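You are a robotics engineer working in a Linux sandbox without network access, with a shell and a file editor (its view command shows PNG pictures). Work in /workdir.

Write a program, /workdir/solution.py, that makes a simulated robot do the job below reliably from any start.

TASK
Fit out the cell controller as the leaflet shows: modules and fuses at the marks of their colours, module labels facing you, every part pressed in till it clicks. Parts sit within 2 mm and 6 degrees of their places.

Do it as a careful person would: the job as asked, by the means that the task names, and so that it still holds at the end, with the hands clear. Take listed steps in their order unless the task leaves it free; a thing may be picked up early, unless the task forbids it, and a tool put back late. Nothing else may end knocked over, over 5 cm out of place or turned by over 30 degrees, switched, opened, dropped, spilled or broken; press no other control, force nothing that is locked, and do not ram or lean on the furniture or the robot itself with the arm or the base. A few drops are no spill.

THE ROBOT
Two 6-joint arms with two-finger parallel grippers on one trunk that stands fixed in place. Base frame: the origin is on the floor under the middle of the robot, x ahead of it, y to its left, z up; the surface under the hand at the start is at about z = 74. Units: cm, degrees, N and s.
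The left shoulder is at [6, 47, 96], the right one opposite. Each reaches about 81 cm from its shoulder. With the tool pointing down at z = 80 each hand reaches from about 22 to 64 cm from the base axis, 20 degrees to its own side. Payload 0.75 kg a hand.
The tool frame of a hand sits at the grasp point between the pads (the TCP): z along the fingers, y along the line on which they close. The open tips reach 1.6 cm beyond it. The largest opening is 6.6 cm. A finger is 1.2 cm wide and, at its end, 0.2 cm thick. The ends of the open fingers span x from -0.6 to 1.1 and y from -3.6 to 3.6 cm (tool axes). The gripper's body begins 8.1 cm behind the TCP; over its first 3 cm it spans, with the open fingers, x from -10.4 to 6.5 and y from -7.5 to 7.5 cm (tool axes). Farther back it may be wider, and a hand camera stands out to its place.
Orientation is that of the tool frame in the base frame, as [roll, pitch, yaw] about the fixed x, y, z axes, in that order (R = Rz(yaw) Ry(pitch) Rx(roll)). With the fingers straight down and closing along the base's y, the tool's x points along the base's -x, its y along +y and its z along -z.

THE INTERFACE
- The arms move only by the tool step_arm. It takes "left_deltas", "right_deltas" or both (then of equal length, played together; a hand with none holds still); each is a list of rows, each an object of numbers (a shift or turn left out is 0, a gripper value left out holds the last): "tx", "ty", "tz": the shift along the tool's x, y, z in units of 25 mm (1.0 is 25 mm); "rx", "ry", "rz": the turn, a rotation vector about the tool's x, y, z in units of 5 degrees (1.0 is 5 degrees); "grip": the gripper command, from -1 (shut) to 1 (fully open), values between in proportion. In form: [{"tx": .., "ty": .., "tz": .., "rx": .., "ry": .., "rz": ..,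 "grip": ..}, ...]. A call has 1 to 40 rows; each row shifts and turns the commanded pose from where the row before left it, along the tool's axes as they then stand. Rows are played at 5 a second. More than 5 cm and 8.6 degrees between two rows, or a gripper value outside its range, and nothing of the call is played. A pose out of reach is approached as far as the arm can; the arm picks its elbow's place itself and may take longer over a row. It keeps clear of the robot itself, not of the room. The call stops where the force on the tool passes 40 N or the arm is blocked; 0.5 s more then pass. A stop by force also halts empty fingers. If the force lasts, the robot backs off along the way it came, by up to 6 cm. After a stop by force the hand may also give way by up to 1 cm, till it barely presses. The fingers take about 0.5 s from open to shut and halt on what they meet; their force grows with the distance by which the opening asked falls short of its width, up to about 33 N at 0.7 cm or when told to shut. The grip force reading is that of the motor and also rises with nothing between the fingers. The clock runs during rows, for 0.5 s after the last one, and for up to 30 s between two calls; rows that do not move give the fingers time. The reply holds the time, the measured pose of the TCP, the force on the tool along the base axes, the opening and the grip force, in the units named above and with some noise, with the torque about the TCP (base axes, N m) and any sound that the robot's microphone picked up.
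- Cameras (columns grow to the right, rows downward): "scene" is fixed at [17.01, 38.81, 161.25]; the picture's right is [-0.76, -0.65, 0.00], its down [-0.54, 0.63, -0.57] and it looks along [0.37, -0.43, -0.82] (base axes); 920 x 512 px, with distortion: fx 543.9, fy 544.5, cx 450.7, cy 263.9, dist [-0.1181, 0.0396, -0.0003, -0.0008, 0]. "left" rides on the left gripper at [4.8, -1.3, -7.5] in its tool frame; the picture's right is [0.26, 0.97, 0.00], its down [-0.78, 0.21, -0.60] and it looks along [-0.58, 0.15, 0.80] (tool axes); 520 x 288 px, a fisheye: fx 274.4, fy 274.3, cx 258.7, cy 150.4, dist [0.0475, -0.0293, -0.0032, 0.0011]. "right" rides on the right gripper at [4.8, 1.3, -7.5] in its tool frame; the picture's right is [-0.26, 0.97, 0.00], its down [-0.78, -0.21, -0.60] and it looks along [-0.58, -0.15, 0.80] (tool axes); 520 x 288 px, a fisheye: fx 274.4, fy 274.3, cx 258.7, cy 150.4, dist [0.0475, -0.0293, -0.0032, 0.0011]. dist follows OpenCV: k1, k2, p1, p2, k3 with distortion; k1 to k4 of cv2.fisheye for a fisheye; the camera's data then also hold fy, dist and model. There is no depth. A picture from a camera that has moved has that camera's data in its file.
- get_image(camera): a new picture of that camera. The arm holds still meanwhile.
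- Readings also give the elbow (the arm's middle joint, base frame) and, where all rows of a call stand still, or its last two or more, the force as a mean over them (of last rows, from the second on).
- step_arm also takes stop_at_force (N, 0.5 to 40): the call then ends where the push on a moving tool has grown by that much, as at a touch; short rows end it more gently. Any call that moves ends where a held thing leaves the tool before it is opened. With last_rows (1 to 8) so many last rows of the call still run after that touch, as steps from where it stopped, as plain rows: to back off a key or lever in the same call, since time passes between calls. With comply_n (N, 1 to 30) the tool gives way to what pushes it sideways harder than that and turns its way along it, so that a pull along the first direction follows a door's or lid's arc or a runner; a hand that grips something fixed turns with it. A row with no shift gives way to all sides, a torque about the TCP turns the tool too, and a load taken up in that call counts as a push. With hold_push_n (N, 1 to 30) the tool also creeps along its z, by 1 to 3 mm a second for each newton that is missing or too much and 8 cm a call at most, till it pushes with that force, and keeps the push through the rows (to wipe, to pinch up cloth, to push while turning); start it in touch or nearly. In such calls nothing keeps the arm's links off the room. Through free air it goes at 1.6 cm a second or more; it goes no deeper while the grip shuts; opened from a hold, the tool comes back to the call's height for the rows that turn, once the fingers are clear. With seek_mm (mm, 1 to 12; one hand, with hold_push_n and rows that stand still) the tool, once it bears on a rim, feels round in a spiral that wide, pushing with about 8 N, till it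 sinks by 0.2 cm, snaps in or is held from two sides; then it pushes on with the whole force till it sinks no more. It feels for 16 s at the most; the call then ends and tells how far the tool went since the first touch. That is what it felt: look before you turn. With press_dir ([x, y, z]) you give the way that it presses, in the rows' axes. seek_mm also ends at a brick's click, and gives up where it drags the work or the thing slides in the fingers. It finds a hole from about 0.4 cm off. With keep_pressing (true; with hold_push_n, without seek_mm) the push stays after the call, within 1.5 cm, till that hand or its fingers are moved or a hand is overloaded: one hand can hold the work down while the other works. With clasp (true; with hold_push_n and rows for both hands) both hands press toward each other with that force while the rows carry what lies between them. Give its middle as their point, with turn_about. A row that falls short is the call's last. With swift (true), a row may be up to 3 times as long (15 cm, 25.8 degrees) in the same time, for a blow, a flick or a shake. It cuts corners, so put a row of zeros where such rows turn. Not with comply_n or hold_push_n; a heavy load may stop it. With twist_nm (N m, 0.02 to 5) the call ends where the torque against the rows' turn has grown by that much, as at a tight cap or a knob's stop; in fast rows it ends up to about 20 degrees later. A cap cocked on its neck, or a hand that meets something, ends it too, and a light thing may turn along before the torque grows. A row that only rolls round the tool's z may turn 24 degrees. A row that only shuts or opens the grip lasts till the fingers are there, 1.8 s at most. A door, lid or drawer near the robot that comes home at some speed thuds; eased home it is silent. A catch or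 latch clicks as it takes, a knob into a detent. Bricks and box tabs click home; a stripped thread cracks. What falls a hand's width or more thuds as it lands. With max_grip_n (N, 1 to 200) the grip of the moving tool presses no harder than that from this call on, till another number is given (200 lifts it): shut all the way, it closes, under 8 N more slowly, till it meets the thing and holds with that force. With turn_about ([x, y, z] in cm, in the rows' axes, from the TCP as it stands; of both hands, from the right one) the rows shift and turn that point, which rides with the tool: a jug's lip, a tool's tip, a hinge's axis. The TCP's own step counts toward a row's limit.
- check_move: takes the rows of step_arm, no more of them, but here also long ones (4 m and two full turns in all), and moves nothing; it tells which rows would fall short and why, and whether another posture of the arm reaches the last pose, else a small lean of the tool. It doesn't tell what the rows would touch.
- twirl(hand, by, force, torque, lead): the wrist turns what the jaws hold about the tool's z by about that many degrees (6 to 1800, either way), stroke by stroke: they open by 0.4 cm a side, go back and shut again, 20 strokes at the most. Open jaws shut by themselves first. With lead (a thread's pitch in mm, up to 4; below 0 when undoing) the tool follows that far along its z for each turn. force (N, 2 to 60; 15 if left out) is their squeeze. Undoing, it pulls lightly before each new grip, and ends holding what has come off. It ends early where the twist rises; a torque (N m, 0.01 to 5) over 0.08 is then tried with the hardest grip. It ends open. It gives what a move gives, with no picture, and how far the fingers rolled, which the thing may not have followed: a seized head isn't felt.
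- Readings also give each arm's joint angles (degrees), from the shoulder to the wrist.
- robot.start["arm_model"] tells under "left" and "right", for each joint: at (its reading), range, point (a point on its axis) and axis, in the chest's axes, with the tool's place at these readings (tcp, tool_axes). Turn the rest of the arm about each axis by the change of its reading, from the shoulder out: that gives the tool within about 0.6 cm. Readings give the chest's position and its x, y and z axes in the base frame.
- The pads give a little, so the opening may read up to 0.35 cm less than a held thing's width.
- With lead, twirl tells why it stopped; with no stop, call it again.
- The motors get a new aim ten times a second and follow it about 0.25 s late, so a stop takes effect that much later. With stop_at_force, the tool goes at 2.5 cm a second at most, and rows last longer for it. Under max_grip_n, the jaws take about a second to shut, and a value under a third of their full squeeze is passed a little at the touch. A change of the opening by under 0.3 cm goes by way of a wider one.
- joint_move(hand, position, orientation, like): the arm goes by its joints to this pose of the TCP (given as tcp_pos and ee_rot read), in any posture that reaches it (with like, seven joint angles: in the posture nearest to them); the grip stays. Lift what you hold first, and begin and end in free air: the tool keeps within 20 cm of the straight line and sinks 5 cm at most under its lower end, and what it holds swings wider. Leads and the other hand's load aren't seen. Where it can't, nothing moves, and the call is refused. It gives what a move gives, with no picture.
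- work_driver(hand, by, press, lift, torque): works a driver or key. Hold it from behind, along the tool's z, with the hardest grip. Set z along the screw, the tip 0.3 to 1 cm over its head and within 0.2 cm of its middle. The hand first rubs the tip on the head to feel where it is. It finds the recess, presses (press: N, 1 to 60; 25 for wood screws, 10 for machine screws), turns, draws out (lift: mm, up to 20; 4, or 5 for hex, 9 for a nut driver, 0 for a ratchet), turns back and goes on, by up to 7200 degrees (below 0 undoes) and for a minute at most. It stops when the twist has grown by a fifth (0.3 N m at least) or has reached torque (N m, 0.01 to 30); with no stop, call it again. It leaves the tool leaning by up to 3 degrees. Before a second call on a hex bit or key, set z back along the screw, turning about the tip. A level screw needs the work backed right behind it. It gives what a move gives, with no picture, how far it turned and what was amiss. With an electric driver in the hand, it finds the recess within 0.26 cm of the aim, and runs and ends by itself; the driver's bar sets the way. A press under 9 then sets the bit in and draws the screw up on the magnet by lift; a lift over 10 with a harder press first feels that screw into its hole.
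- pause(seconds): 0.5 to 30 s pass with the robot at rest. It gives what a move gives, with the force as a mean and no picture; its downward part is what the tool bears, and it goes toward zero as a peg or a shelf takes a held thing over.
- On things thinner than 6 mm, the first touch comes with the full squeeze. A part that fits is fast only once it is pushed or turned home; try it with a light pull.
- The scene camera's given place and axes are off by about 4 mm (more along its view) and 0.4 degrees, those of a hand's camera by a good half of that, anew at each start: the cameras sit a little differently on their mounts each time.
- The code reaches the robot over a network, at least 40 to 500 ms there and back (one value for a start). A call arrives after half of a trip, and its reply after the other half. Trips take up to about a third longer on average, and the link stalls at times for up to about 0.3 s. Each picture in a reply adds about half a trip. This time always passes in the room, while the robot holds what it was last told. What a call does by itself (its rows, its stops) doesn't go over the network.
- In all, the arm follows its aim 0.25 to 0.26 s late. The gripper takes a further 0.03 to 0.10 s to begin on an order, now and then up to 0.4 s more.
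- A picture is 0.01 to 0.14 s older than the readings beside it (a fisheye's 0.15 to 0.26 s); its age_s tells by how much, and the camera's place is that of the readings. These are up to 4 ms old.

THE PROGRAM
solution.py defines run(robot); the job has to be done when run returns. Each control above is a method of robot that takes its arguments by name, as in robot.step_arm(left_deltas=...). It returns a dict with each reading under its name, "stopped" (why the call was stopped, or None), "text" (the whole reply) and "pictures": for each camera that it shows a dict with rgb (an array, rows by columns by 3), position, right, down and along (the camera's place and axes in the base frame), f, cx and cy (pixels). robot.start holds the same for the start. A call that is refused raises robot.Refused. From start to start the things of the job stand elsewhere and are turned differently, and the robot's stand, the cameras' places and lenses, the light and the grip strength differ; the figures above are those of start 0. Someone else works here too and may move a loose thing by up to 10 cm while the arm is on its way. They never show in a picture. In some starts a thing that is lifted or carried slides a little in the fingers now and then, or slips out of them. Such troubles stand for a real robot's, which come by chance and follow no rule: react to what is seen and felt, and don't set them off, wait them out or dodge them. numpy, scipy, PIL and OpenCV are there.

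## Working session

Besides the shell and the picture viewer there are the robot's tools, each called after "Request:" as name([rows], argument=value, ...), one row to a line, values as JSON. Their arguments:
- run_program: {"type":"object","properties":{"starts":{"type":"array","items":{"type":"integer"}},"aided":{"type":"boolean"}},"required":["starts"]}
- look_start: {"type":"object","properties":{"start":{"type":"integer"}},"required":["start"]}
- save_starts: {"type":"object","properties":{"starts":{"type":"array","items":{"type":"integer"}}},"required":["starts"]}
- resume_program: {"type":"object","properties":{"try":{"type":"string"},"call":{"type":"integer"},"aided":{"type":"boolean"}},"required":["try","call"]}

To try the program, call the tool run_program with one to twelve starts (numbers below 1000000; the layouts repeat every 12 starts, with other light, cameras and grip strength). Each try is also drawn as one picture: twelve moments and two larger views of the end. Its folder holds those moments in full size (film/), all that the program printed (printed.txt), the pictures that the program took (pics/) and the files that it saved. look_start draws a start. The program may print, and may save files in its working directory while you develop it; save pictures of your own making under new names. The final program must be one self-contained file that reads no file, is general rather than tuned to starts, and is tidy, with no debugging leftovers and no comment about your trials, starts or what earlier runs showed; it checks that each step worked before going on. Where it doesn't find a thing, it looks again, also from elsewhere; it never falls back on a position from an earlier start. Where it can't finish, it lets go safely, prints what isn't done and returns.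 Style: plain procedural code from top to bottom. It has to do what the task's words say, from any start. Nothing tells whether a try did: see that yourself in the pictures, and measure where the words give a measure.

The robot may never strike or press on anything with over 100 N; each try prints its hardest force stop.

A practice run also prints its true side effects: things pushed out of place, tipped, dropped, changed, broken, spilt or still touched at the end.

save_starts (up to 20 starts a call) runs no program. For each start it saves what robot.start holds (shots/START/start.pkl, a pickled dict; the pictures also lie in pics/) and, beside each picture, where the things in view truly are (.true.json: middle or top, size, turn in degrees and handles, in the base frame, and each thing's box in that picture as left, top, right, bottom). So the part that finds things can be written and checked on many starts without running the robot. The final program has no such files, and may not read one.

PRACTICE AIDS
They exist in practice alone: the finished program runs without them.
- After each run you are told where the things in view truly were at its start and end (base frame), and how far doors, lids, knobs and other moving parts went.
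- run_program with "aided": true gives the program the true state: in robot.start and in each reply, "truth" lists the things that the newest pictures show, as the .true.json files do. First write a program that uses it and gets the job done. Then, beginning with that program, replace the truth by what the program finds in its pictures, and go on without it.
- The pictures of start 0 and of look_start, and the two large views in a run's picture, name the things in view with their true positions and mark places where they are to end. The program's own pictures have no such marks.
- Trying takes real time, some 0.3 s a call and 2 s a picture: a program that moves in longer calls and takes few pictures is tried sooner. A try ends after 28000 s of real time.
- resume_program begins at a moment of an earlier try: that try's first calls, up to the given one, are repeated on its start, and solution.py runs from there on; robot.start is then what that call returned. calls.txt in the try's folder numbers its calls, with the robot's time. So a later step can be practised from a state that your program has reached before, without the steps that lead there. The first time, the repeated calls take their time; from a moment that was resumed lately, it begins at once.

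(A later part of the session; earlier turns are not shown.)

```bash
cd /workdir; cat src/f_find0.py src/f_findfallen.py
```

```text
# ---------------------------------------------------------------- finding the parts

HUES = dict(mat=[(88, 125, 98), (100, 136, 108)], neutral=[(128, 140, 130), (134, 138, 122)],
            blue=[(54, 97, 150)], yellow=[(195, 180, 45)], orange=[(205, 125, 50)], red=[(165, 45, 38)],
            purple=[(130, 75, 160)], green=[(55, 128, 60), (82, 138, 86)])
HUE_OF = dict(power='neutral', network='blue', input='neutral', drive='neutral', safety='yellow', plug='green',
              relay='orange', red='red', blue='blue', fibre='purple', holder='neutral')
GREYS = dict(drive=(0, 125), holder=(0, 125), power=(100, 400), input=(100, 400))
PALE = ('power', 'input')


def hue_table():
    """For every colour, in 64 steps a channel, the hue that it is nearest to in shade or gloss."""
    def features(rgb):
        return (rgb - rgb.mean(-1, keepdims=True)) / (rgb.max(-1, keepdims=True) + 25)
    colours = features(grid_points(*[np.arange(2, 256, 4.0)] * 3)).astype('f4')
    nearest = []
    for name, paints in HUES.items():
        glosses = (0,) if name in ('mat', 'green') else (0, 25)
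        samples = [np.multiply(p, shade) + gloss for p in paints for shade in (0.45, 1.0) for gloss in glosses]
        nearest.append(np.min([((colours - features(s)) ** 2).sum(1) for s in samples], 0))
    return np.argmin(nearest, 0).astype(np.uint8).reshape(64, 64, 64)


HUE_TABLE = hue_table()


def hue_map(view, hue):
    """1 where a picture shows a hue. A plug's row of buttons counts as part of its green."""
    if 'hues' not in view:
        view['hues'] = HUE_TABLE[tuple(np.moveaxis(np.clip(view['image'] / 4, 0, 63).astype(int), -1, 0))]
    shown = (view['hues'] == list(HUES).index(hue)).astype('f4')
    if hue == 'green':
        shown = cv2.morphologyEx(shown, cv2.MORPH_CLOSE, np.ones((9, 9)))
    return shown * view['open']


def resting_poses(kind):
    """The ways that a part can rest on a level surface, about its middle, standing upright first."""
    size = np.array(SIZE[kind])
    ways = [np.eye(3), *turn(X, np.array([90, -90, 180]) * DEG), *turn(Y, np.array([90, -90]) * DEG)]
    return [pose(abs(R[2] @ size) / 2 * Z, R) @ pose(-size[2] / 2 * Z) for R in ways]


def middle_of(part):
    return apply(part['pose'], SIZE[part['kind']][2] / 2 * Z)


def has_fallen(part):
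    return lean_of(part['pose']) > 8 * DEG or part.get('perched', False)


def shown_colours(view, part, others, points):
    """The pixels of points on a part, the colours expected there, and whether they are on the part and in view."""
    points = apply(part['pose'], points)
    pixels = project(view, points)
    _, colour, owner = cast_rays(view, unit(points - view['camera'][:3, 3]), [part] + others)
    return pixels, colour * (owner == 0)[:, None], read_pixels(view['open'], pixels) > 0.99


def painted(colours, paint):
    return unit(colours) @ unit(np.array(PAINT[paint], float)) > 0.99999


def paint_check(view, part, others):
    """The share of a part's paint that shows its hue, the brightness of its upper faces, and their share in view.

    The sides of grey parts mirror the mat, so only their upper faces count.
    """
    kind, centre = part['kind'], SIZE[part['kind']][2] * 0.6 * Z
    points = (box_points(kind, 0.45) - centre) * 0.85 + centre
    if kind == 'fibre':
        points = grid_points([-0.45, 0.45], np.linspace(-0.5, 0.5, 5), [4.75, 4.95])
    pixels, colours, in_view = shown_colours(view, part, others, points)
    light = painted(colours, kind) * colours[:, 1] / PAINT[kind][1]
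    upper = light > max(0.1, light.max() - 0.1)
    counted = in_view & (upper if kind in GREYS else light > 0)
    if counted.sum() < 8 or not in_view[upper].any():
        return 0.0, 0.0, 0.0
    brightness = read_pixels(view['image'], pixels[upper & in_view])[:, 1] / light[upper & in_view]
    return (read_pixels(hue_map(view, HUE_OF[kind]), pixels[counted]).mean(), np.median(brightness),
            in_view[upper].mean())


def lamps_of(view, part, others):
    """1 if the three lamps at a module's front end show, -1 if they should and do not, and 0 if that is unsure."""
    strip = grid_points([-2.4, -2.26], np.linspace(-0.8, 0.8, 5), [6.07])
    pixels, colours, in_view = shown_colours(view, part, others, strip)
    on_lamp = np.arange(10) % 5 % 2 == 0
    lit, seen = on_lamp & in_view & painted(colours, 'led'), read_pixels(view['image'], pixels)
    if lit.sum() < 2 or part['pose'][:3, 2] @ unit(view['camera'][:3, 3] - middle_of(part)) < 0.4:
        return 0
    if np.median(greenness(seen[lit])) < min(1.15, greenness(np.array(PAINT[part['kind']])) + 0.3):
        return -1
    return int(np.median(seen[lit, 1]) > np.median(seen[~on_lamp, 1]) + 20)


def refit(view, part, others, shift=0.5, twist=8 * DEG, reaches=(5, 3, 2), lean=0.2 * DEG):
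    """A part that rests on the bench, fitted anew, with 'quality' from 0 to 1 for how well it shows."""
    fit = fit_edges([view], [part], others, middle_of(part), [shift, shift, 0.1, lean, lean, twist], reaches)
    part = dict(part, pose=fit['move'] @ part['pose'], count=fit['count'], quality=0.0)
    share, part['brightness'], _ = paint_check(view, part, others)
    part['lamps'] = lamps_of(view, part, others) if part['kind'] in MODULES else 1
    low, high = GREYS.get(part['kind'], (0, 999))
    least_count, full_share = (8, 0.9) if part['kind'] == 'fibre' else (14, 0.6)
    if fit['count'] >= least_count and low <= part['brightness'] < high and part['lamps'] >= 0:
        part['quality'] = fit['share'] * min(1, share / full_share) * (1 - 0.1 * fit['scatter'])
    return part


def spots_of(view, kind, height, others):
    """Places where the picture shows a patch of a part's hue that no known thing explains."""
    scale, shown = 4, hue_map(view, HUE_OF[kind])
    if kind in GREYS:
        low, high = GREYS[kind]
        shown *= (view['image'][..., 1] > 0.45 * low) & (view['image'][..., 1] < high)
    for thing in others:
        for solid in SHAPES[thing['kind']]['solids'] if 'merit' not in thing else ():
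            corners = project(view, apply(thing['pose'], grid_points(*np.linspace(solid[:3], solid[3:], 5).T)))
            cv2.fillConvexPoly(shown, cv2.convexHull(np.rint(corners).astype(np.int32)), 0)
    patch, points = from_above(view, shown, height, scale)
    window = int(0.9 * min(SIZE[kind][:2]) * scale) | 1
    near = cv2.GaussianBlur(cv2.blur(patch, (window, window)), (0, 0), window / 3)
    strong = (near > (0.2 if kind == 'fibre' else 0.4)) & (cv2.blur(patch, (14 * scale + 1,) * 2) < 0.45)
    strong &= np.linalg.norm((points - view['camera'][:3, 3])[..., :2], axis=-1) < 1.3 * (
        view['camera'][2, 3] - view['table'])
    spots, points = [], points[strong][np.argsort(-near[strong])]
    while len(points):
        spots.append(points[0])
        points = points[np.linalg.norm(points - points[0], axis=1) > min(SIZE[kind][:2])]
    return spots


def find_parts(view, kind, others, near=None, radius=12):
    """All standing parts of a kind that a view shows, the clearest first, apart from the known `others`."""
    found, top, holders = [], SIZE[kind][2], [thing for thing in others if thing['kind'] == 'holder']
    for spot in spots_of(view, kind, top if kind == 'fibre' else 0.8 * top, others):
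        sure = [part for part in found if part['quality'] > 0.8]
        if near is not None and np.linalg.norm((spot - near)[:2]) > radius:
            continue
        if distance_to(sure, spot) < 0.8 or distance_to(others, spot - 0.3 * top * Z) < -0.2:
            continue
        part, reach = dict(kind=kind, pose=pose([*spot[:2], view['table']])), 0.32 * max(SIZE[kind][:2]) + 0.2
        quarters = np.arange(-45, 315 if kind in MODULES else 135, 10).reshape(-1, 9) * DEG
        for holder in holders if kind == 'fibre' else ():
            if distance_to([holder], part['pose'][:3, 3] + Z) < 0.3:
                part['pose'], quarters = shifted(part['pose'], HOLDER_FLOOR * Z), [[yaw_of(holder['pose'])]]
        for angles in quarters:
            score, move = search_edges(view, [part], others, Z, middle_of(part), angles, (X, Y), reach)
            if score > 0.2:
                found.append(refit(view, moved([part], move)[0], others))
    kept = []
    for part in sorted(found, key=lambda p: -p['quality'] - 0.2 * p['lamps']):
        if part['quality'] > (0.55 if part['lamps'] else 0.7) and distance_to(kept, middle_of(part)) > 0.3:
            if part['pose'][0, 0] < 0 and kind not in MODULES:
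                part['pose'] = part['pose'] @ pose(rotation=turn(Z, np.pi))
            kept.append(part)
    return kept


def forget(cell, thing):
    cell['things'] = [other for other in cell['things'] if other is not thing]


def loose_parts(cell, kind=None):
    return [thing for thing in cell['things'] if 'merit' in thing and kind in (None, thing['kind'])]


def fixed_things(cell):
    return [thing for thing in cell['things'] if 'merit' not in thing]


def plate_offset(cell, view, about, others):
    """The small move that takes the backplane, and all that is fitted to it, to where a view shows it."""
    move = search_edges(view, fixed_things(cell), others, Z, about, [0.0], (X, Y), 1.0, 17)[1]
    fit = fit_edges([view], fixed_things(cell), others, about, [0.5, 0.5, 0.3] + [0.5 * DEG] * 3, (8, 5, 3, 2, 2), move)
    return fit['move'] if fit['share'] > 0.4 and fit['count'] > 40 else np.eye(4)


def note_parts(cell, view, kinds, near=None):
    """Brings what is known of the loose things up to date with a view. Gives those that it shows."""
    for thing in loose_parts(cell):
        share, _, in_view = paint_check(view, thing, [other for other in cell['things'] if other is not thing])
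        close = np.linalg.norm(middle_of(thing) - view['camera'][:3, 3]) < 35
        if close and in_view > 0.8 and share < (0.01 if thing['kind'] == 'fibre' else 0.15):
            forget(cell, thing)
    shown = []
    for kind in kinds:
        others = [t for t in cell['things'] if 'merit' not in t or any(t is s for s in shown)
                  or t['kind'] == 'holder' != kind]
        if kind == 'holder':
            caps = spots_of(view, 'fibre', SIZE['fibre'][2], others)
            parts = [part for cap in caps[:2] for part in find_parts(view, kind, others, near=cap, radius=4)
                     if distance_to([part], cap - 3.5 * Z) < 0][:1]
        else:
            parts = find_parts(view, kind, others, near)
        for part in parts:
            part['merit'] = part['quality'] ** 2 * np.sqrt(part['count']) * (0.5 + 0.5 * part['lamps'])
            rivals = [t for t in loose_parts(cell) if {t['kind'], kind} != {'holder', 'fibre'}
                      and min(distance_to([t], middle_of(part)), distance_to([part], middle_of(t))) < 0.4]
            twins = [t for t in rivals if t['kind'] == kind or {t['kind'], kind} == set(PALE)]
            part['shades'] = twins[0]['shades'] if twins else []
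            part['shades'].append(part['brightness'])
            if all(part['merit'] > t['merit'] for t in rivals):
                for rival in rivals:
                    forget(cell, rival)
                cell['things'].append(part)
                shown.append(part)
    name_pale_modules(cell)
    return shown


def name_pale_modules(cell):
    """The grey and the white module differ in brightness alone, which is surest in comparison."""
    pale = sorted((t for t in loose_parts(cell) if t['kind'] in PALE), key=lambda t: np.median(t['shades']))
    missing = [kind for kind in PALE if not any(t['kind'] == kind and 'merit' not in t for t in cell['things'])]
    for rank, thing in enumerate(pale):
        thing['kind'] = missing[rank] if len(pale) == len(missing) else PALE[int(np.median(thing['shades']) > 180)]


def survey_spots(cell, arm, shift=0.0):
    """Points to look at that cover an arm's half of the bench."""
    middle = cell['plate']['pose'][1, 3]
    return [np.array([x + shift, middle - arm['sign'] * (aside - shift), cell['table'] + 2])
            for x, aside in ((38, 5), (38, 20), (40, 35), (48, 26), (47, 12), (57, 19), (57, 35), (66, 27), (66, 12))]


def survey(cell, arm, kinds):
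    """Looks over an arm's half of the bench."""
    for spot in survey_spots(cell, arm):
        view = look_at(cell, arm, spot, 30)
        if view:
            note_parts(cell, view, kinds)


# ---------------------------------------------------------------- finding a part that has fallen

SIDES = np.array([unit(point) for point in grid_points(*[np.linspace(-1, 1, 6)] * 3) if abs(point).max() > 0.9])
FLIPS = pose(rotation=turn(np.eye(3), np.pi))


def looks_of(rgb):
    """Brightness and two measures of hue, each in units of how much it varies on one paint."""
    r, g, b = np.moveaxis(rgb, -1, 0)
    top = np.maximum(np.maximum(r, g), b) + 25
    return np.stack([np.log(top + 35) / 0.24, (r - g) / top / 0.11, (r + g - 2 * b) / top / 0.2], -1).astype('f4')


def edge_maps(image, blur):
    """For twelve directions, how clearly an edge runs that way at each pixel, from 0 to 1."""
    image = cv2.GaussianBlur(image, (0, 0), blur)
    u, v = cv2.Sobel(image, -1, 1, 0) / 8, cv2.Sobel(image, -1, 0, 1) / 8
    uu, uv, vv = ((a * b).sum(2, keepdims=True) for a, b in ((u, u), (u, v), (v, v)))
    doubled, size = np.arange(12, dtype='f4') * np.pi / 6, np.sqrt(uu + vv) * blur
    aligned = np.maximum((vv - uu) * np.cos(doubled) - 2 * uv * np.sin(doubled), 0) / (uu + vv + 1e-6)
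    return aligned ** 2 * size / (size + 5)


def compare_with_known(cell, view):
    """Lines a view up with the backplane, and marks the colours and edges in it that no known thing explains."""
    camera = inverse(plate_offset(cell, view, cell['plate']['pose'][:3, 3], loose_parts(cell))) @ view['camera']
    view, (rows, columns) = dict(view, camera=camera), view['open'].shape
    lens = np.array([[view['f'], 0, view['cx']], [0, view['fy'], view['cy']], [0, 0, 1]])
    pixels = grid_points(np.arange(rows), np.arange(columns))[None, :, ::-1].astype(float)
    flat = cv2.fisheye.undistortPoints(pixels, lens, np.array(view['dist'], float))[0]
    rays = unit(np.c_[flat, np.ones(len(flat))]) @ camera[:3, :3].T
    cast = [cast_rays(view, some, cell['things']) for some in np.array_split(rays, 40)]
    depth, colour = (abs(np.concatenate([each[i] for each in cast])).astype('f4') for i in (0, 1))
    ends = camera[:3, 3] + rays * depth[:, None]
    behind = apply(inverse(cell['zones']['leaflet']['pose']), ends)[:, 0] > 0
    foreign = (behind | (ends[:, 0] < BENCH[0][0]) | (ends[:, 1] > OWN_SIDE)).reshape(rows, columns)
    colour, near = colour.reshape(rows, columns, 3), np.ones((5, 5))
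    seen, expected = looks_of(cv2.GaussianBlur(view['image'], (0, 0), 1.0)), looks_of(colour)
    off = np.maximum(np.maximum(cv2.erode(expected, near) - seen, seen - cv2.dilate(expected, near)), 0)
    view['looks'] = np.dstack([seen, np.minimum(np.log1p((off * off).sum(2)), np.where(foreign, 0.3, 9))])
    view['depth'] = cv2.dilate(depth.reshape(rows, columns), near) * view['open']
    edges = [edge_maps(view['contrast'], blur) - 0.35 for blur in (2.5, 1.0)]
    view['edges'] = [np.minimum(each, each * (1 - edge_maps(colour @ CONTRAST, blur)))
                     for each, blur in zip(edges, (2.5, 1.5))]
    return view


def look_up(view, points):
    """The row and the column that show each point, and whether it lies before all known things."""
    column, row = np.moveaxis(np.rint(project(view, points)).astype(int), -1, 0)
    row, column = np.clip(row, 0, view['open'].shape[0] - 1), np.clip(column, 0, view['open'].shape[1] - 1)
    return row, column, np.linalg.norm(points - view['camera'][:3, 3], axis=-1) < view['depth'][row, column] + 0.3


def skin_of(kind):
    """Patches of a part's skin: where they lie from its middle, their areas along their normals, and their colours."""
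    shape, size, rows = SHAPES[kind], np.array(SIZE[kind]), []
    for normal in (X, Y, Z, -X, -Y, -Z):
        counts = np.where(normal == 0, np.ceil(5 * size / size.prod() ** (1 / 3)), 1)
        area = size.prod() / abs(normal @ size) / counts.prod()
        for middle in grid_points(*((np.arange(n) + 0.5) / n - 0.5 for n in counts)):
            starts = (middle + normal + grid_points(*[[-0.33, 0, 0.33]] * 3) * (normal == 0) / counts) * size
            slopes = np.tile(1 / (1e-9 - normal), (len(starts), 1))
            enter = hit_boxes(starts[:, None] + size[2] / 2 * Z, slopes, shape['low'], shape['high'])[0]
            hit = np.isfinite(enter.min(1))
            if hit.any():
                depth = np.minimum(enter.min(1, keepdims=True), abs(normal @ size) / 2 + 0.9)
                rows.append(np.r_[(starts - depth * normal)[hit].mean(0), hit.mean() * area * normal,
                                  shape['colour'][enter.argmin(1)[hit]].mean(0)])
    return np.hsplit(np.array(rows), 3)


def outlines_of(view, kind, count=70):
    """For each of the SIDES, points on the edges that show from there: place, axis and length."""
    spot, outlines = apply(view['camera'], 25 * Z), []
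    for side in SIDES:
        R = Rotation.align_vectors([-view['camera'][:3, 2]], [side])[0].as_matrix()
        part = dict(kind=kind, pose=pose(spot, R) @ pose(-SIZE[kind][2] / 2 * Z))
        edges = visible_edges(dict(view, table=0), [part], [], 1.0, 1.8, hidden_too=True)
        i = np.linspace(0, len(edges['points']) - 1, count).astype(int)
        outlines.append(np.c_[(edges['points'][i] - spot) @ R, abs(edges['tangent'][i] @ R).argmax(1),
                              np.full(count, 0.1 * len(edges['points']) / count)])
    return np.array(outlines)


def evidence(views, skin, outlines, poses, level):
    """How much better the views are explained with a part at each of many poses: in colours, and in edges."""
    places, turns, axes = poses[:, :3, 3], poses[:, :3, :3], np.swapaxes(poses[:, :3, :3], 1, 2)
    points, normals, steel = skin[0] @ axes + places[:, None], skin[1] @ axes, skin[2][:, 0] < 0
    expected = looks_of(abs(skin[2]) * (0.65 + 0.35 * unit(normals)[..., 2:]))
    colours, edges = np.zeros((2, len(places)))
    for view in views:
        sight = unit(view['camera'][:3, 3] - places)[:, None]
        area = (normals * sight).sum(-1)
        i, j = np.nonzero(area > 0)
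        row, column, shown = look_up(view, points[i, j])
        seen = view['looks'][row, column]
        off = (seen[:, :3] - expected[i, j]) ** 2
        misfit = np.log1p(np.where(steel[j], 0.7, off[:, 0]) + off[:, 1] + off[:, 2])
        colours += np.bincount(i, area[i, j] * shown * (seen[:, 3] - misfit + 0.25), len(places))
        outline = outlines[((sight @ turns)[:, 0] @ SIDES.T).argmax(1)]
        ways = project(view, places[:, None] + 0.1 * axes) - project(view, places[:, None])
        ways = np.rint(np.arctan2(ways[..., 1], ways[..., 0]) * 12 / np.pi).astype(int) % 12
        row, column, shown = look_up(view, outline[..., :3] @ axes + places[:, None])
        clarity = view['edges'][level][row, column, np.take_along_axis(ways, outline[..., 3].astype(int), 1)]
        edges += (clarity * shown * outline[..., 4]).sum(1)
    return (colours + 1.5 * edges) / len(views)


def likely_places(cell, views, kind, near, count):
    """Points in free space where the views show a part's paint and no known thing explains that."""
    points = grid_points(*(np.arange(low, high, 0.6) for low, high in BENCH), cell['table'] + np.arange(0.7, 11, 0.8))
    gain = -0.03 * np.linalg.norm((points - near)[:, :2], axis=1)
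    paints = looks_of(np.multiply.outer([0.6, 1.0], PAINT[kind]))
    width = 5 if kind == 'fibre' else int(8 * min(SIZE[kind]))
    for view in views:
        misfit = np.log1p(((view['looks'][..., None, :3] - paints) ** 2).sum(-1).min(-1))
        row, column, shown = look_up(view, points)
        gain += shown * cv2.blur(np.clip(view['looks'][..., 3] - misfit, -0.2, 1.5), (width, width))[row, column]
    gain[distance_to([*cell['things'], *cell['zones'].values()], points) < 0] = -np.inf
    places = []
    for _ in range(count):
        places.append(points[gain.argmax()])
        gain[np.linalg.norm(points - places[-1], axis=1) < 0.5 * max(SIZE[kind]) + 0.7] = -np.inf
    return places


def best_pose_near(cell, views, kind, spot):
    """Tries many poses of a part round a spot, then ever smaller changes of the best, and fits these to the edges."""
    size, random, middle = max(SIZE[kind]), np.random.default_rng(0), pose(SIZE[kind][2] / 2 * Z)
    skin, outlines = skin_of(kind), outlines_of(views[0], kind)
    things = [thing for thing in cell['things'] if distance_to([thing], spot) < 6]

    def score_of(poses, level):
        points = apply(poses, skin[0][::5])
        buried = -np.minimum(distance_to(things, points), points[..., 2] - cell['table'] + 0.3) - 0.25
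        return evidence(views, skin, outlines, poses, level) - size ** 2 * np.maximum(buried, 0).mean(1)

    rests = np.array([rest[:3, :3] for rest in resting_poses(kind)[:1] * 3 + resting_poses(kind)])
    turns = np.r_[Rotation.random(3000, random_state=0).as_matrix(),
                  turn(Z, random.uniform(0, 2 * np.pi, 1000)) @ random.choice(rests, 1000)]
    places = spot + random.normal(size=(len(turns), 3)) * (0.3 if kind == 'fibre' else 0.2 * size)
    poses = pose(places - (kind == 'fibre') * 2.2 * turns[..., 2], turns)
    for keep, tries, step in ((4000, 1, 0), (400, 4, 1), (300, 5, 0.8), (200, 8, 0.7), (150, 10, 0.6), (100, 16, 0.5),
                              (70, 22, 0.4), (50, 30, 0.3)):
        change = step * random.normal(size=(keep * tries, 6)) * (np.arange(keep * tries) % tries > 0)[:, None]
        poses = np.repeat(poses[:keep], tries, 0) @ pose(0.1 * size * change[:, :3], turn(change[:, 3:], 15 * DEG))
        score = score_of(poses, 0)
        best = score.reshape(keep, tries).argmax(1) + tries * np.arange(keep)
        poses = poses[best[np.argsort(-score[best])]]
    parts = []
    for T in (*poses[:18], *(poses[:2, None] @ FLIPS).reshape(-1, 4, 4)):
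        part = dict(kind=kind, pose=T @ inverse(middle))
        fit = fit_edges(views, [part], cell['things'], T[:3, 3], [0.4] * 3 + [8 * DEG] * 3, (6, 4, 3, 2))
        score = score_of((fit['move'] @ T)[None], 1)[0]
        parts.append(dict(part, pose=fit['move'] @ part['pose'], score=score, quality=fit['share'], count=fit['count']))
    return parts


def find_fallen(cell, views, kind, near, count):
    """The part, in any pose, that explains the views best."""
    views = [compare_with_known(cell, view) for view in views]
    parts = [part for spot in likely_places(cell, views, kind, near, count)
             for part in best_pose_near(cell, views, kind, spot)]
    return max(parts, key=lambda part: part['score'] + (3 + 0.3 * max(part['score'], 0)) * part['quality'])


def come_to_rest(cell, part):
    """Lays a part flat on the bench, unless it is 'perched' on something or leans on it."""
    up = part['pose'][:3, abs(part['pose'][2, :3]).argmax()]
    level = nudged(part['pose'], np.r_[0, 0, 0, np.cross(up * np.sign(up[2]), Z)], middle_of(part))
    height = apply(level, box_points(part['kind']))[:, 2].min() - cell['table']
    room = distance_to(cell['things'], apply(shifted(level, -height * Z), box_points(part['kind']))).min()
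    part['perched'] = room < (-0.1 if abs(up[2]) > np.cos(8 * DEG) and height < 0.4 else 0.5)
    if not part['perched']:
        part['pose'] = shifted(level, -height * Z)


def arms_by_distance(cell, point):
    return sorted(cell['arms'], key=lambda arm: np.linalg.norm(arm['shoulder'] - point))


def look_round(cell, arm, target):
    """Three close views of a point, from places as far apart as the arm can reach."""
    tools = np.array([viewpoint(arm, target, distance, leaning(pitch * DEG, heading * DEG))
                      for distance, pitch in ((22, 35), (22, 20), (22, 45), (24, 60))
                      for heading in (0, 20, -20, 40, -40, 60, -60)])
    stands, cameras = joints_for(arm, tools), (tools @ arm['mount'])[:, :3, 3]
    apart = np.array([99.0 * (can_stand_at(cell, arm, q) and q[5] * arm['sign'] < 60 * DEG) for q in stands])
    views = []
    while len(views) < 3 and apart.max() > 3:
        best = apart.argmax()
        apart = np.minimum(apart, np.linalg.norm(cameras - cameras[best], axis=1))
        views.append(look_from(cell, arm, stands[best]))
    return views


def examine(cell, guess):
    """Looks closely at what may be a fallen part. Notes it, and tells so, if it is one."""
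    for arm in arms_by_distance(cell, middle_of(guess)):
        cell['zones']['guess'] = zone(guess['pose'], SHAPES[guess['kind']]['bounds'])
        views = look_round(cell, arm, middle_of(guess))
        del cell['zones']['guess']
        part = find_fallen(cell, views, guess['kind'], middle_of(guess), 2) if views else None
        if part and part['score'] > 1.5 and part['quality'] > 0.6 and part['count'] > 25:
            come_to_rest(cell, part)
            cell['things'].append(dict(part, merit=20.0, shades=[PAINT[part['kind']][1]] * 9, examined=True))
            return True
        if len(views) == 3:
            break
    return False
```

```bash
cd /workdir; cat src/g_plan.py src/b_shapes.py; cat dev/ed.py dev/sum.sh dev/sh.sh
```

```text
# ---------------------------------------------------------------- planning grasps

TIP = np.array([0.3, 0, 1.0])       # the middle of the fingertips' touch, in the tool frame
GRIP_POINTS = dict({name: [(0, 0, 4.8), (0, 0, 5.4), (-1.6, 0, 5.0), (1.3, 0, 5.0)] for name in MODULES},
                   plug=[(0, 0, 1.95)], relay=[(0, 0, 2.6), (0, 0, 3.4)], red=[(0, 0, 1.95)],
                   blue=[(0, 0, 1.95)], fibre=[(0, 0, 4.3)])
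STAGING_COST = 6.0


def grasps_of(kind, fallen=False):
    """Tool poses in a part's frame, the width that each one grips, its cost, and whether it suits inserting.

    A small part that has fallen may also be taken off its middle, so that the fingertips stay above the bench,
    or by its top and its foot.
    """
    grasps, small = [], fallen and kind not in MODULES
    for across, on_top, angle in grid_points([0, 1], [0, 1], range(-180, 180, 5)):
        insert = bool(10 <= (angle if on_top else -angle) <= 70 and (on_top or across))
        rotation, side = leaning(angle * DEG, across * np.pi / 2, on_top), (X, Y)[across]
        points = [(point, min(i, 1) + bool(point[0])) for i, point in enumerate(GRIP_POINTS[kind])
                  if (insert or angle % 15 == 0) and not (across and point[0])]
        points += [(GRIP_POINTS[kind][0] + 0.4 * way, 1.5) for way in (side, -side, -Z)
                   if small and angle % 15 == 0 and way @ rotation[:, 2] < -0.4]
        grasps += [(pose(point - rotation @ TIP, rotation), SIZE[kind][1 - across],
                    cost + across * (1.0 + 2.0 * (kind in MODULES)), insert) for point, cost in points]
        if small and angle % 15 == 0 and not across:
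            endwise = turn(X, np.pi / 2) @ rotation
            grasps.append((pose(SIZE[kind][2] / 2 * Z - endwise @ (TIP + 0.2 * Z), endwise), SIZE[kind][2], 5.0, False))
    return map(np.array, zip(*grasps))


def posture_costs(cell, arm, tools):
    """What speaks against holding the tool at each of many poses; infinite where it cannot be done."""
    costs = np.full(len(tools), np.inf)
    i = np.flatnonzero(tools[:, 2, 2] < -0.17)
    hand = np.vstack([FINGER_POINTS[:8], BODY_POINTS[-24:]])
    lowest = tools[i, 2, :3] @ hand.T + tools[i, 2, 3:] - np.r_[[0.0] * 8, [BODY_RADIUS] * 24]
    i = i[lowest.min(1) > cell['table'] + 0.05]
    if len(i):
        q = joints_for(arm, tools[i])
        read = (q - arm['offset']) / DEG
        cost = (np.maximum(40 - read[:, 2], 0) / 8) ** 2 + (np.maximum(30 - read[:, 4], 0) / 12) ** 2
        cost += (np.maximum(read[:, 1] - 61, 0) / 3) ** 2 + (np.maximum(abs(read[:, 5]) - 160, 0) / 8) ** 2
        cost += (np.arccos(np.minimum(-tools[i, 2, 2], 1)) / (50 * DEG)) ** 2
        cost += 1.0 * (tools[i, 2, 0] < -0.1) + 0.7 * (read[:, 5] * arm['sign'] > 60)
        costs[i] = np.where(joint_room(arm, q) > 4 * DEG, cost, np.inf)
    return costs


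def widest_gap(cell, arm, tool, width, ignore, brush=0.0):
    """How far the fingers can stand off a part on each side while they come down on it; 0 if not at all.

    With `brush` they may come that much nearer to other things than they should.
    """
    q = joints_for(arm, tool)
    if clearance(cell, arm, q, min(width + 0.6, 6.6), ignore) < 0.1 - brush:
        return 0.0
    way = np.vstack([q, straight(arm, q, shifted(tool, 6 * Z), 1.0)])
    for gap in np.minimum((1.0, 0.7, 0.45, 0.3), (6.6 - width) / 2):
        if clearance(cell, arm, way, width + 2 * gap, ignore) > (0.2 if gap > 0.4 else 0.1) - brush:
            return gap
    return 0.0


def within_reach(cell, part):
    """Whether an arm can take a part with room to spare."""
    grasps, widths, _, _ = grasps_of(part['kind'])
    tools = part['pose'] @ grasps
    return any(widest_gap(cell, arm, tools[i], widths[i], [part]) > 0.5
               for arm in cell['arms'] for i in np.flatnonzero(posture_costs(cell, arm, tools) < 8))


def staging_poses(cell, part, fallen):
    """Free places on the bench, in front of the backplane and near the part, to set it down for a new grip."""
    plate, kind = cell['plate']['pose'], part['kind']
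    spots = apply(plate, grid_points(np.arange(-21, -10, 2.0), np.arange(-9, 16, 3.0), [0.0]))
    spots = np.vstack([spots, apply(plate, grid_points(np.arange(-18, 7, 6.0), [-28, -20, 20, 27], [0.0]))])
    others = [thing for thing in cell['things'] if thing is not part]
    room = distance_to(others, spots + 0.3 * Z) - np.hypot(*SIZE[kind][:2]) / 2
    keep = np.argsort(-np.minimum(room, 3.5), kind='stable')[:max(1, (room > 0.8).sum())]
    poses = [pose(spots[i], turn(Z, yaw * DEG)) for i in keep[:40] for yaw in (-45, -30, -15, 0, 15, 30)]
    costs = [0.4 * max(0, 3.5 - room[i]) for i in keep[:40] for _ in range(6)]
    roomy = [i for i in keep if room[i] > 3][::4][:5] if fallen or abs(yaw_of(part['pose'])) > 60 * DEG else []
    for rest in resting_poses(kind)[:6 if fallen else 1]:
        poses += [pose(spots[i], turn(Z, yaw * DEG)) @ rest for i in roomy for yaw in range(0, 360, 30)]
    return np.array(poses), np.r_[costs, np.ones(len(poses) - len(costs))]


def plan_move(cell, part, seat, direct=True):
    """The cheapest first leg of a part's way to its seat, which may lead over the bench for a new grip.

    The plan holds the arm, the grasp, its width, the fingers' gaps at both ends, the pose where the leg ends,
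    whether that is the seat, and the cost of the whole way. Gives None where there is no way.
    """
    fallen = has_fallen(part)
    grasps, widths, grasp_costs, inserts = grasps_of(part['kind'], fallen)
    stages, stage_costs = staging_poses(cell, part, fallen)
    places = np.array([part['pose'], shifted(seat, max(0, DEPTHS[part['kind']] - 1.1) * Z), *stages])
    tools = places[:, None] @ grasps
    costs = np.stack([posture_costs(cell, arm, tools.reshape(-1, 4, 4)).reshape(tools.shape[:2])
                      for arm in cell['arms']], 1) + grasp_costs / 2
    entries = [entry_pose(arm, part['kind'], seat, 1, 0, 0.3) @ grasps for arm in cell['arms']]
    for side, arm in enumerate(cell['arms']):
        tilted = posture_costs(cell, arm, entries[side])
        costs[1, side] += np.where(inserts & np.isfinite(tilted), 0, np.inf)
    costs = costs.reshape(len(places), -1)
    usable = np.flatnonzero(np.isfinite(costs).any(0))
    costs, gaps = costs[:, usable], {}
    for _ in range(1500):
        onward, routes = costs[1], []
        for _ in range(4):
            leaving = costs[2:] + onward
            through = costs[2:] + (leaving.min(1) + stage_costs + STAGING_COST)[:, None]
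            routes.append((costs[0] + onward + (0 if routes or direct else np.inf), leaving, through))
            onward = through.min(0)
            if routes[-1][0].min() < (len(routes) + 0.5) * STAGING_COST:
                break
        legs = int(np.argmin([route[0].min() for route in routes]))
        total, grasp = routes[legs][0].min(), routes[legs][0].argmin()
        if not np.isfinite(total):
            return None
        stops = [(0, grasp)]
        for _, leaving, through in routes[:legs][::-1]:
            stage = through[:, grasp].argmin()
            stops.append((stage + 2, grasp))
            grasp = leaving[stage].argmin()
            stops.append((stage + 2, grasp))
        stops.append((1, grasp))
        settled = True
        for place, column in stops:
            if (place, column) not in gaps:
                side, g = divmod(usable[column], len(grasps))
                arm = cell['arms'][side]
                gap = widest_gap(cell, arm, tools[place, g], widths[g], [part])
                if place == 1 and clearance(cell, arm, joints_for(arm, entries[side][g]), widths[g], [part]) < 0.2:
                    gap = 0.0
                gaps[place, column] = gap
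                wanted = 0.45 if place == 1 else min(1.0, (6.6 - widths[g]) / 2)
                costs[place, column] += (60 if place == 1 else 8) * max(0, wanted - gap) ** 2 if gap else np.inf
                settled &= gap >= wanted
        if settled:
            side, g = divmod(usable[stops[0][1]], len(grasps))
            return dict(part=part, start=places[0], arm=cell['arms'][side], grasp=grasps[g], width=widths[g],
                        gaps=(gaps[stops[0]], gaps[stops[1]]), brush=0.0,
                        goal=places[stops[1][0]], final=legs == 0, cost=total)
    return None


def cheapest(plans):
    return min(filter(None, plans), key=lambda plan: plan['cost'], default=None)


def plan_rescue(cell, part):
    """A grasp, however shallow or askew, that takes a part out of a tight place; or None."""
    random, size, count = cell['random'], np.array(SIZE[part['kind']]), 9000
    low, high = np.r_[-size[:2] / 2, FOOT * (part['kind'] != 'fibre')], np.r_[size[:2] / 2, size[2]]
    axis = random.choice(np.flatnonzero(size < 5.8), count)
    faces = np.eye(3)[axis] * random.choice([-1, 1], (count, 1))
    closing = unit(faces + 0.18 * random.normal(size=(count, 3)))
    across = unit(np.cross(closing, (0.45 * random.normal(size=(count, 3)) - Z) @ part['pose'][:3, :3]))
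    rotations = np.stack([across, closing, np.cross(across, closing)], -1)
    points = np.where(faces == 0, random.uniform(low - 0.5, high + 0.5, (count, 3)), size[2] / 2 * Z)
    grasps = pose(points - rotations @ TIP, rotations)
    pad = apply(grasps, grid_points(np.linspace(-0.2, 0.9, 6), [0], np.linspace(0.3, 1.4, 6)))
    held = ((pad > low) & (pad < high) | (faces != 0)[:, None]).all(2).mean(1)
    askew = np.arccos((closing * faces).sum(1))
    tools = part['pose'] @ grasps
    costs = np.array([posture_costs(cell, arm, tools) for arm in cell['arms']]) + (askew / 0.2) ** 2 - 6 * held
    costs[:, (held < 0.3) | (askew > 25 * DEG)] = np.inf
    plans = []
    for side, i in zip(*np.nonzero(costs < 8)):
        arm, width = cell['arms'][side], size[axis[i]]
        gap = widest_gap(cell, arm, tools[i], width, [part], 0.15)
        if gap >= 0.25 + 0.6 * askew[i]:
            plans.append(dict(part=part, start=part['pose'], arm=arm, grasp=grasps[i], width=width, gaps=(gap, gap),
                              brush=0.25, goal=None, final=False, cost=50 + costs[side, i] - 4 * gap + axis[i] // 2))
    return cheapest(plans)


def plan_part(cell, part, seat):
    """The best plan for a part. One that looks alike from both ends is taken as lying the handier way round."""
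    plans, poses = [], [part['pose']]
    if part['kind'] not in MODULES and (has_fallen(part) or abs(yaw_of(part['pose'])) > 60 * DEG):
        poses.append(part['pose'] @ FLIPS[2])
    for start in poses:
        part['pose'] = start
        plans.append(plan_move(cell, part, seat, direct=not part.get('perched')))
    return cheapest(plans) or plan_rescue(cell, part)


def job_list():
    """The parts in the leaflet's order, each with its seat on the backplane and the module that it sits in."""
    top = RIM - FOOT + SIZE['power'][2]
    bays = dict(zip(MODULES, BAY_Y))
    jobs = [(name, name + ' module', (BAY_X, y, RIM), None) for name, y in bays.items()]
    jobs += [('fibre', name + ' transceiver', (BAY_X + x, bays['network'], top), 'network')
             for name, x in zip(('rear', 'front'), CAGE_X)]
    jobs += [('plug', 'plug of the %s module' % name, (BAY_X + SLOT_X, y, top), name)
             for name, y in bays.items() if name != 'network']
    jobs += [('relay', 'relay %d' % (i + 1), (ROW_X, y, RIM), None) for i, y in enumerate(RELAY_Y)]
    jobs += [(name, name + ' fuse', (ROW_X, y, RIM), None) for name, y in FUSE_Y.items()]
    return [dict(kind=kind, name=name, seat=pose(rim - DEPTHS[kind] * Z), host=host, part=None, doubt=0.0)
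            for kind, name, rim, host in jobs]


# ---------------------------------------------------------------- what the things look like

# Steel mirrors what is round it and has no colour of its own; its values are negative to mark that.
PAINT = dict(mat=(88, 125, 98), plate=(160, 165, 150), rail=(150, 160, 142), black=(55, 56, 52),
             pit=(28, 30, 26), gold=(165, 135, 50), white=(215, 215, 195), led=(80, 210, 90),
             orange=(210, 120, 40), steel=(-60, -60, -60), power=(130, 136, 128), network=(50, 92, 150),
             input=(205, 210, 190), drive=(58, 58, 54), safety=(200, 170, 35), plug=(66, 135, 70),
             relay=(210, 120, 40), red=(165, 40, 35), blue=(50, 100, 170), fibre=(135, 85, 165),
             holder=(55, 56, 52))
MODULES = ('power', 'network', 'input', 'drive', 'safety')
SIZE = dict({name: (5.57, 2.98, 6.02) for name in MODULES}, plug=(3.74, 1.74, 2.48), relay=(2.71, 2.14, 4.03),
            red=(2.6, 1.43, 2.62), blue=(2.6, 1.43, 2.62), fibre=(1.18, 1.4, 5.0), holder=(3.95, 7.94, 2.42))
FOOT = 0.8
RIM, HOLDER_FLOOR = 2.15, 0.5
BAY_X, BAY_Y = 3.51, (9.2, 4.6, 0, -4.6, -9.2)
ROW_X, RELAY_Y, FUSE_Y = -4.3, (9.2, 4.6, 0), dict(red=-5.2, blue=-9.4)
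SLOT_X, CAGE_X = 0.41, (1.71, -0.9)
FEET = dict({name: (4.4, 2.2) for name in MODULES}, plug=(3.2, 1.15), relay=(2.2, 1.6), red=(2.2, 1.1),
            blue=(2.2, 1.1), fibre=(0.85, 1.35))
DEPTHS = dict({name: FOOT for name in MODULES}, plug=0.75, relay=0.55, red=0.55, blue=0.55, fibre=3.0)


def block(x, y, length, width, low, high, paint, shade=1.0):
    return [(x - length / 2, y - width / 2, low, x + length / 2, y + width / 2, high,
             *np.multiply(PAINT[paint], shade))]


def pierced(x, y, length, width, low, high, paint, holes):
    """A block with holes (x, y, length, width) in a row along x."""
    boxes, start, colour = [], x - length / 2, PAINT[paint]
    for hx, hy, hl, hw in holes:
        boxes += [(start, y - width / 2, low, hx - hl / 2, y + width / 2, high, *colour),
                  (hx - hl / 2, y - width / 2, low, hx + hl / 2, hy - hw / 2, high, *colour),
                  (hx - hl / 2, hy + hw / 2, low, hx + hl / 2, y + width / 2, high, *colour)]
        start = hx + hl / 2
    return boxes + [(start, y - width / 2, low, x + length / 2, y + width / 2, high, *colour)]


def lining(x, y, length, width, low, high, paint, shade=1.0):
    """The floor and the four walls of a hole."""
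    skin = 0.008
    boxes = block(x, y, length, width, low, low + skin, paint, shade)
    for side in (-0.5, 0.5):
        boxes += block(x + side * length, y, skin, width, low, high - skin, paint, shade)
        boxes += block(x, y + side * width, length, skin, low, high - skin, paint, shade)
    return boxes


def plate_boxes():
    boxes = block(0.1, 0, 16.94, 27.95, 0, 0.34, 'plate') + block(3.5, 0, 6.7, 23.5, 0.34, 1.13, 'pit', 1.3)
    for name, y in zip(MODULES, BAY_Y):
        hole, low, high = (BAY_X, y, 4.51, 2.31), y - 2.3 - 0.3 * (y < -9), y + 2.3 + 0.3 * (y > 9)
        boxes += pierced(3.5, (low + high) / 2, 6.79, high - low, 1.13, 2.13, 'rail', [hole])
        boxes += pierced(3.42, y, 6.36, 4.08, 2.13, 2.15, name, [hole]) + lining(*hole, 1.15, 2.15, 'pit', 1.4)
        boxes += block(BAY_X, y, 3.44, 1.25, 1.15, 1.17, 'gold')
    for y, width in [(y, 2.77) for y in RELAY_Y] + [(y, 2.27) for y in FUSE_Y.values()]:
        hole = (ROW_X, y, 2.3, width - 1.06)
        boxes += pierced(ROW_X, y, 3.77, width, 0.34, 2.12, 'black', [hole]) + lining(*hole, 1.34, 2.12, 'pit')
        boxes += block(ROW_X, y, 1.43, hole[3] / 2, 1.34, 1.36, 'gold')
    for name, y in FUSE_Y.items():
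        boxes += block(-7.15, y, 1.28, 2.79, 0.34, 0.36, name)
    return boxes


def part_boxes(kind):
    length, width, height = SIZE[kind]
    if kind in MODULES:
        cages = kind == 'network'
        holes = [(x, 0, 0.95, 1.44) for x in sorted(CAGE_X)] if cages else [(SLOT_X, 0, 3.31, 1.27)]
        floor = height - DEPTHS['fibre' if cages else 'plug']
        boxes = block(0, 0, 4.4, 2.2, 0, FOOT, 'pit') + block(0, 0, length, width, FOOT, floor, kind)
        boxes += pierced(0, 0, length, width, floor, height, kind, holes)
        for hole in holes:
            boxes += lining(*hole, floor, height, kind, 0.3 if cages else 0.5)
        boxes += block(-2.33, 0, 0.6, 2.4, height, height + 0.02, 'black', 1.1)
        for y in (-0.8, 0, 0.8):
            boxes += block(-2.33, y, 0.44, 0.44, height, height + 0.06, 'led')
        return boxes + block(-length / 2, 0, 0.02, 2.61, 1.38, 5.45, 'white', 1.2)
    if kind == 'plug':
        boxes = block(0, 0, 3.2, 1.15, 0, FOOT, kind, 0.85) + block(0, 0, length, width, FOOT, height, kind)
        for x in (np.arange(6) - 2.5) * 0.59:
            boxes += block(x, 0, 0.36, 0.36, height, height + 0.06, 'orange')
            boxes += [box for y in (-0.53, 0.53) for box in block(x, y, 0.37, 0.37, height, height + 0.005, 'black')]
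        return boxes
    if kind == 'relay':
        return (block(0, 0, 2.2, 1.6, 0, FOOT, 'pit') + block(0, 0, length, width, FOOT, 1.18, 'pit')
                + block(0, 0, length, width, 1.18, height, kind)
                + block(0, 0, 1.22, 0.83, height, height + 0.025, 'white'))
    if kind == 'fibre':
        return (block(0, 0, 0.85, 1.35, 0, 3.0, 'steel') + block(0, 0, length, width, 3.0, 4.5, 'steel', 2.0)
                + block(0, 0, length, width, 4.5, height, kind)
                + [box for y in (-0.33, 0.33) for box in block(0, y, 0.49, 0.5, height, height + 0.005, 'steel')])
    if kind == 'holder':
        return block(0, 0, length, width, 0, height, kind)
    return block(0, 0, 2.2, 1.1, 0, FOOT, 'gold', 0.7) + block(0, 0, length, width, FOOT, height, kind)


def make_shape(boxes, solids=None):
    """Painted boxes, points every millimetre along their edges, and the solids to keep clear of."""
    boxes = np.array(boxes, float)
    low, high = boxes[:, :3], boxes[:, 3:6]
    points, along, rank = [], [], []
    for box in boxes:
        ends = box[:6].reshape(2, 3)
        thin = ends[1] - ends[0] < 0.03
        if thin[:2].any() and box[6:].sum() < 400:
            continue
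        for a, i, j in np.ndindex(3, 2, 2):
            b, c = (a + 1) % 3, (a + 2) % 3
            if thin[a] or (thin[b] and not i) or (thin[c] and not j):
                continue
            span = ends[1, a] - ends[0, a] - 0.1
            count = max(1, int(span / 0.1))
            edge = np.zeros((count, 3))
            edge[:, a] = ends[0, a] + 0.05 + span * (np.arange(count) + 0.5) / count
            edge[:, b], edge[:, c] = ends[i, b], ends[j, c]
            points.append(edge)
            along += [a] * count
            rank += list(np.arange(count) - count // 2)
    bounds = np.r_[low.min(0), high.max(0)]
    return dict(low=low, high=high, colour=boxes[:, 6:], points=np.vstack(points), along=np.array(along),
                rank=np.array(rank), bounds=bounds, solids=np.array(solids or [bounds])[:, :6])


SHAPES = {kind: make_shape(part_boxes(kind)) for kind in SIZE}
SHAPES['plate'] = make_shape(plate_boxes(), block(0.1, 0, 17, 28, -2, 0.36, 'plate')
                             + block(3.5, 0, 6.8, 23.6, 0, 2.15, 'rail')
                             + [box for y in RELAY_Y for box in block(ROW_X, y, 3.8, 2.8, 0, 2.15, 'black')]
                             + [box for y in FUSE_Y.values() for box in block(ROW_X, y, 3.8, 2.3, 0, 2.15, 'black')])


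def sub(f,a,b,n=1):
    f='/workdir/src/'+f.replace('f_find.py','f_find0.py');s=open(f).read();assert s.count(a)>=1,(f,a[:60]);assert n==0 or s.count(a)==n,(f,a[:60],s.count(a));open(f,'w').write(s.replace(a,b))
def redef(f,name,text):
    import re
    f='/workdir/src/'+f.replace('f_find.py','f_find0.py');s=open(f).read();m=re.search(r'^def %s\(.*?(?=^\S|\Z)'%name,s,re.S|re.M)
    i=m.start();j=re.compile(r'^\S',re.M).search(s,s.index('\n',i));j=j.start() if j else len(s)
    open(f,'w').write(s[:i]+(text.strip('\n')+'\n\n\n' if text else '')+s[j:])
#!/bin/bash
for d in /workdir/runs/$1_*; do echo "== $(basename $d) repress $(grep -c REPRESS $d/out.txt) $(grep -h '^END' $d/out.txt)"; grep -h "RECOVER\|SEARCH\|UNSUITED\|RESULT.*False\|pick.*False\|CHOOSE.*None$\|DROP" $d/out.txt | sed 's/[][()'"'"']//g; s/  */ /g; s/ ,/,/g' | cut -c1-${W:-60} | tr '\n' '|'; echo; done
#!/bin/bash
# condensed log: sh.sh RUN FROM TO
awk -v a=${2:-0} -v b=${3:-99999} '/^CHOOSE/{n=$2} n>=a&&n<b' /workdir/runs/$1/out.txt | grep -v "${4:-^  mv\|^ seat \|^  press\|^ down\|^ seated}" | sed 's/[][()'"'"']//g; s/  */ /g; s/ ,/,/g; s/heard: //; s/true-est/te/' | cut -c1-${W:-170}
```

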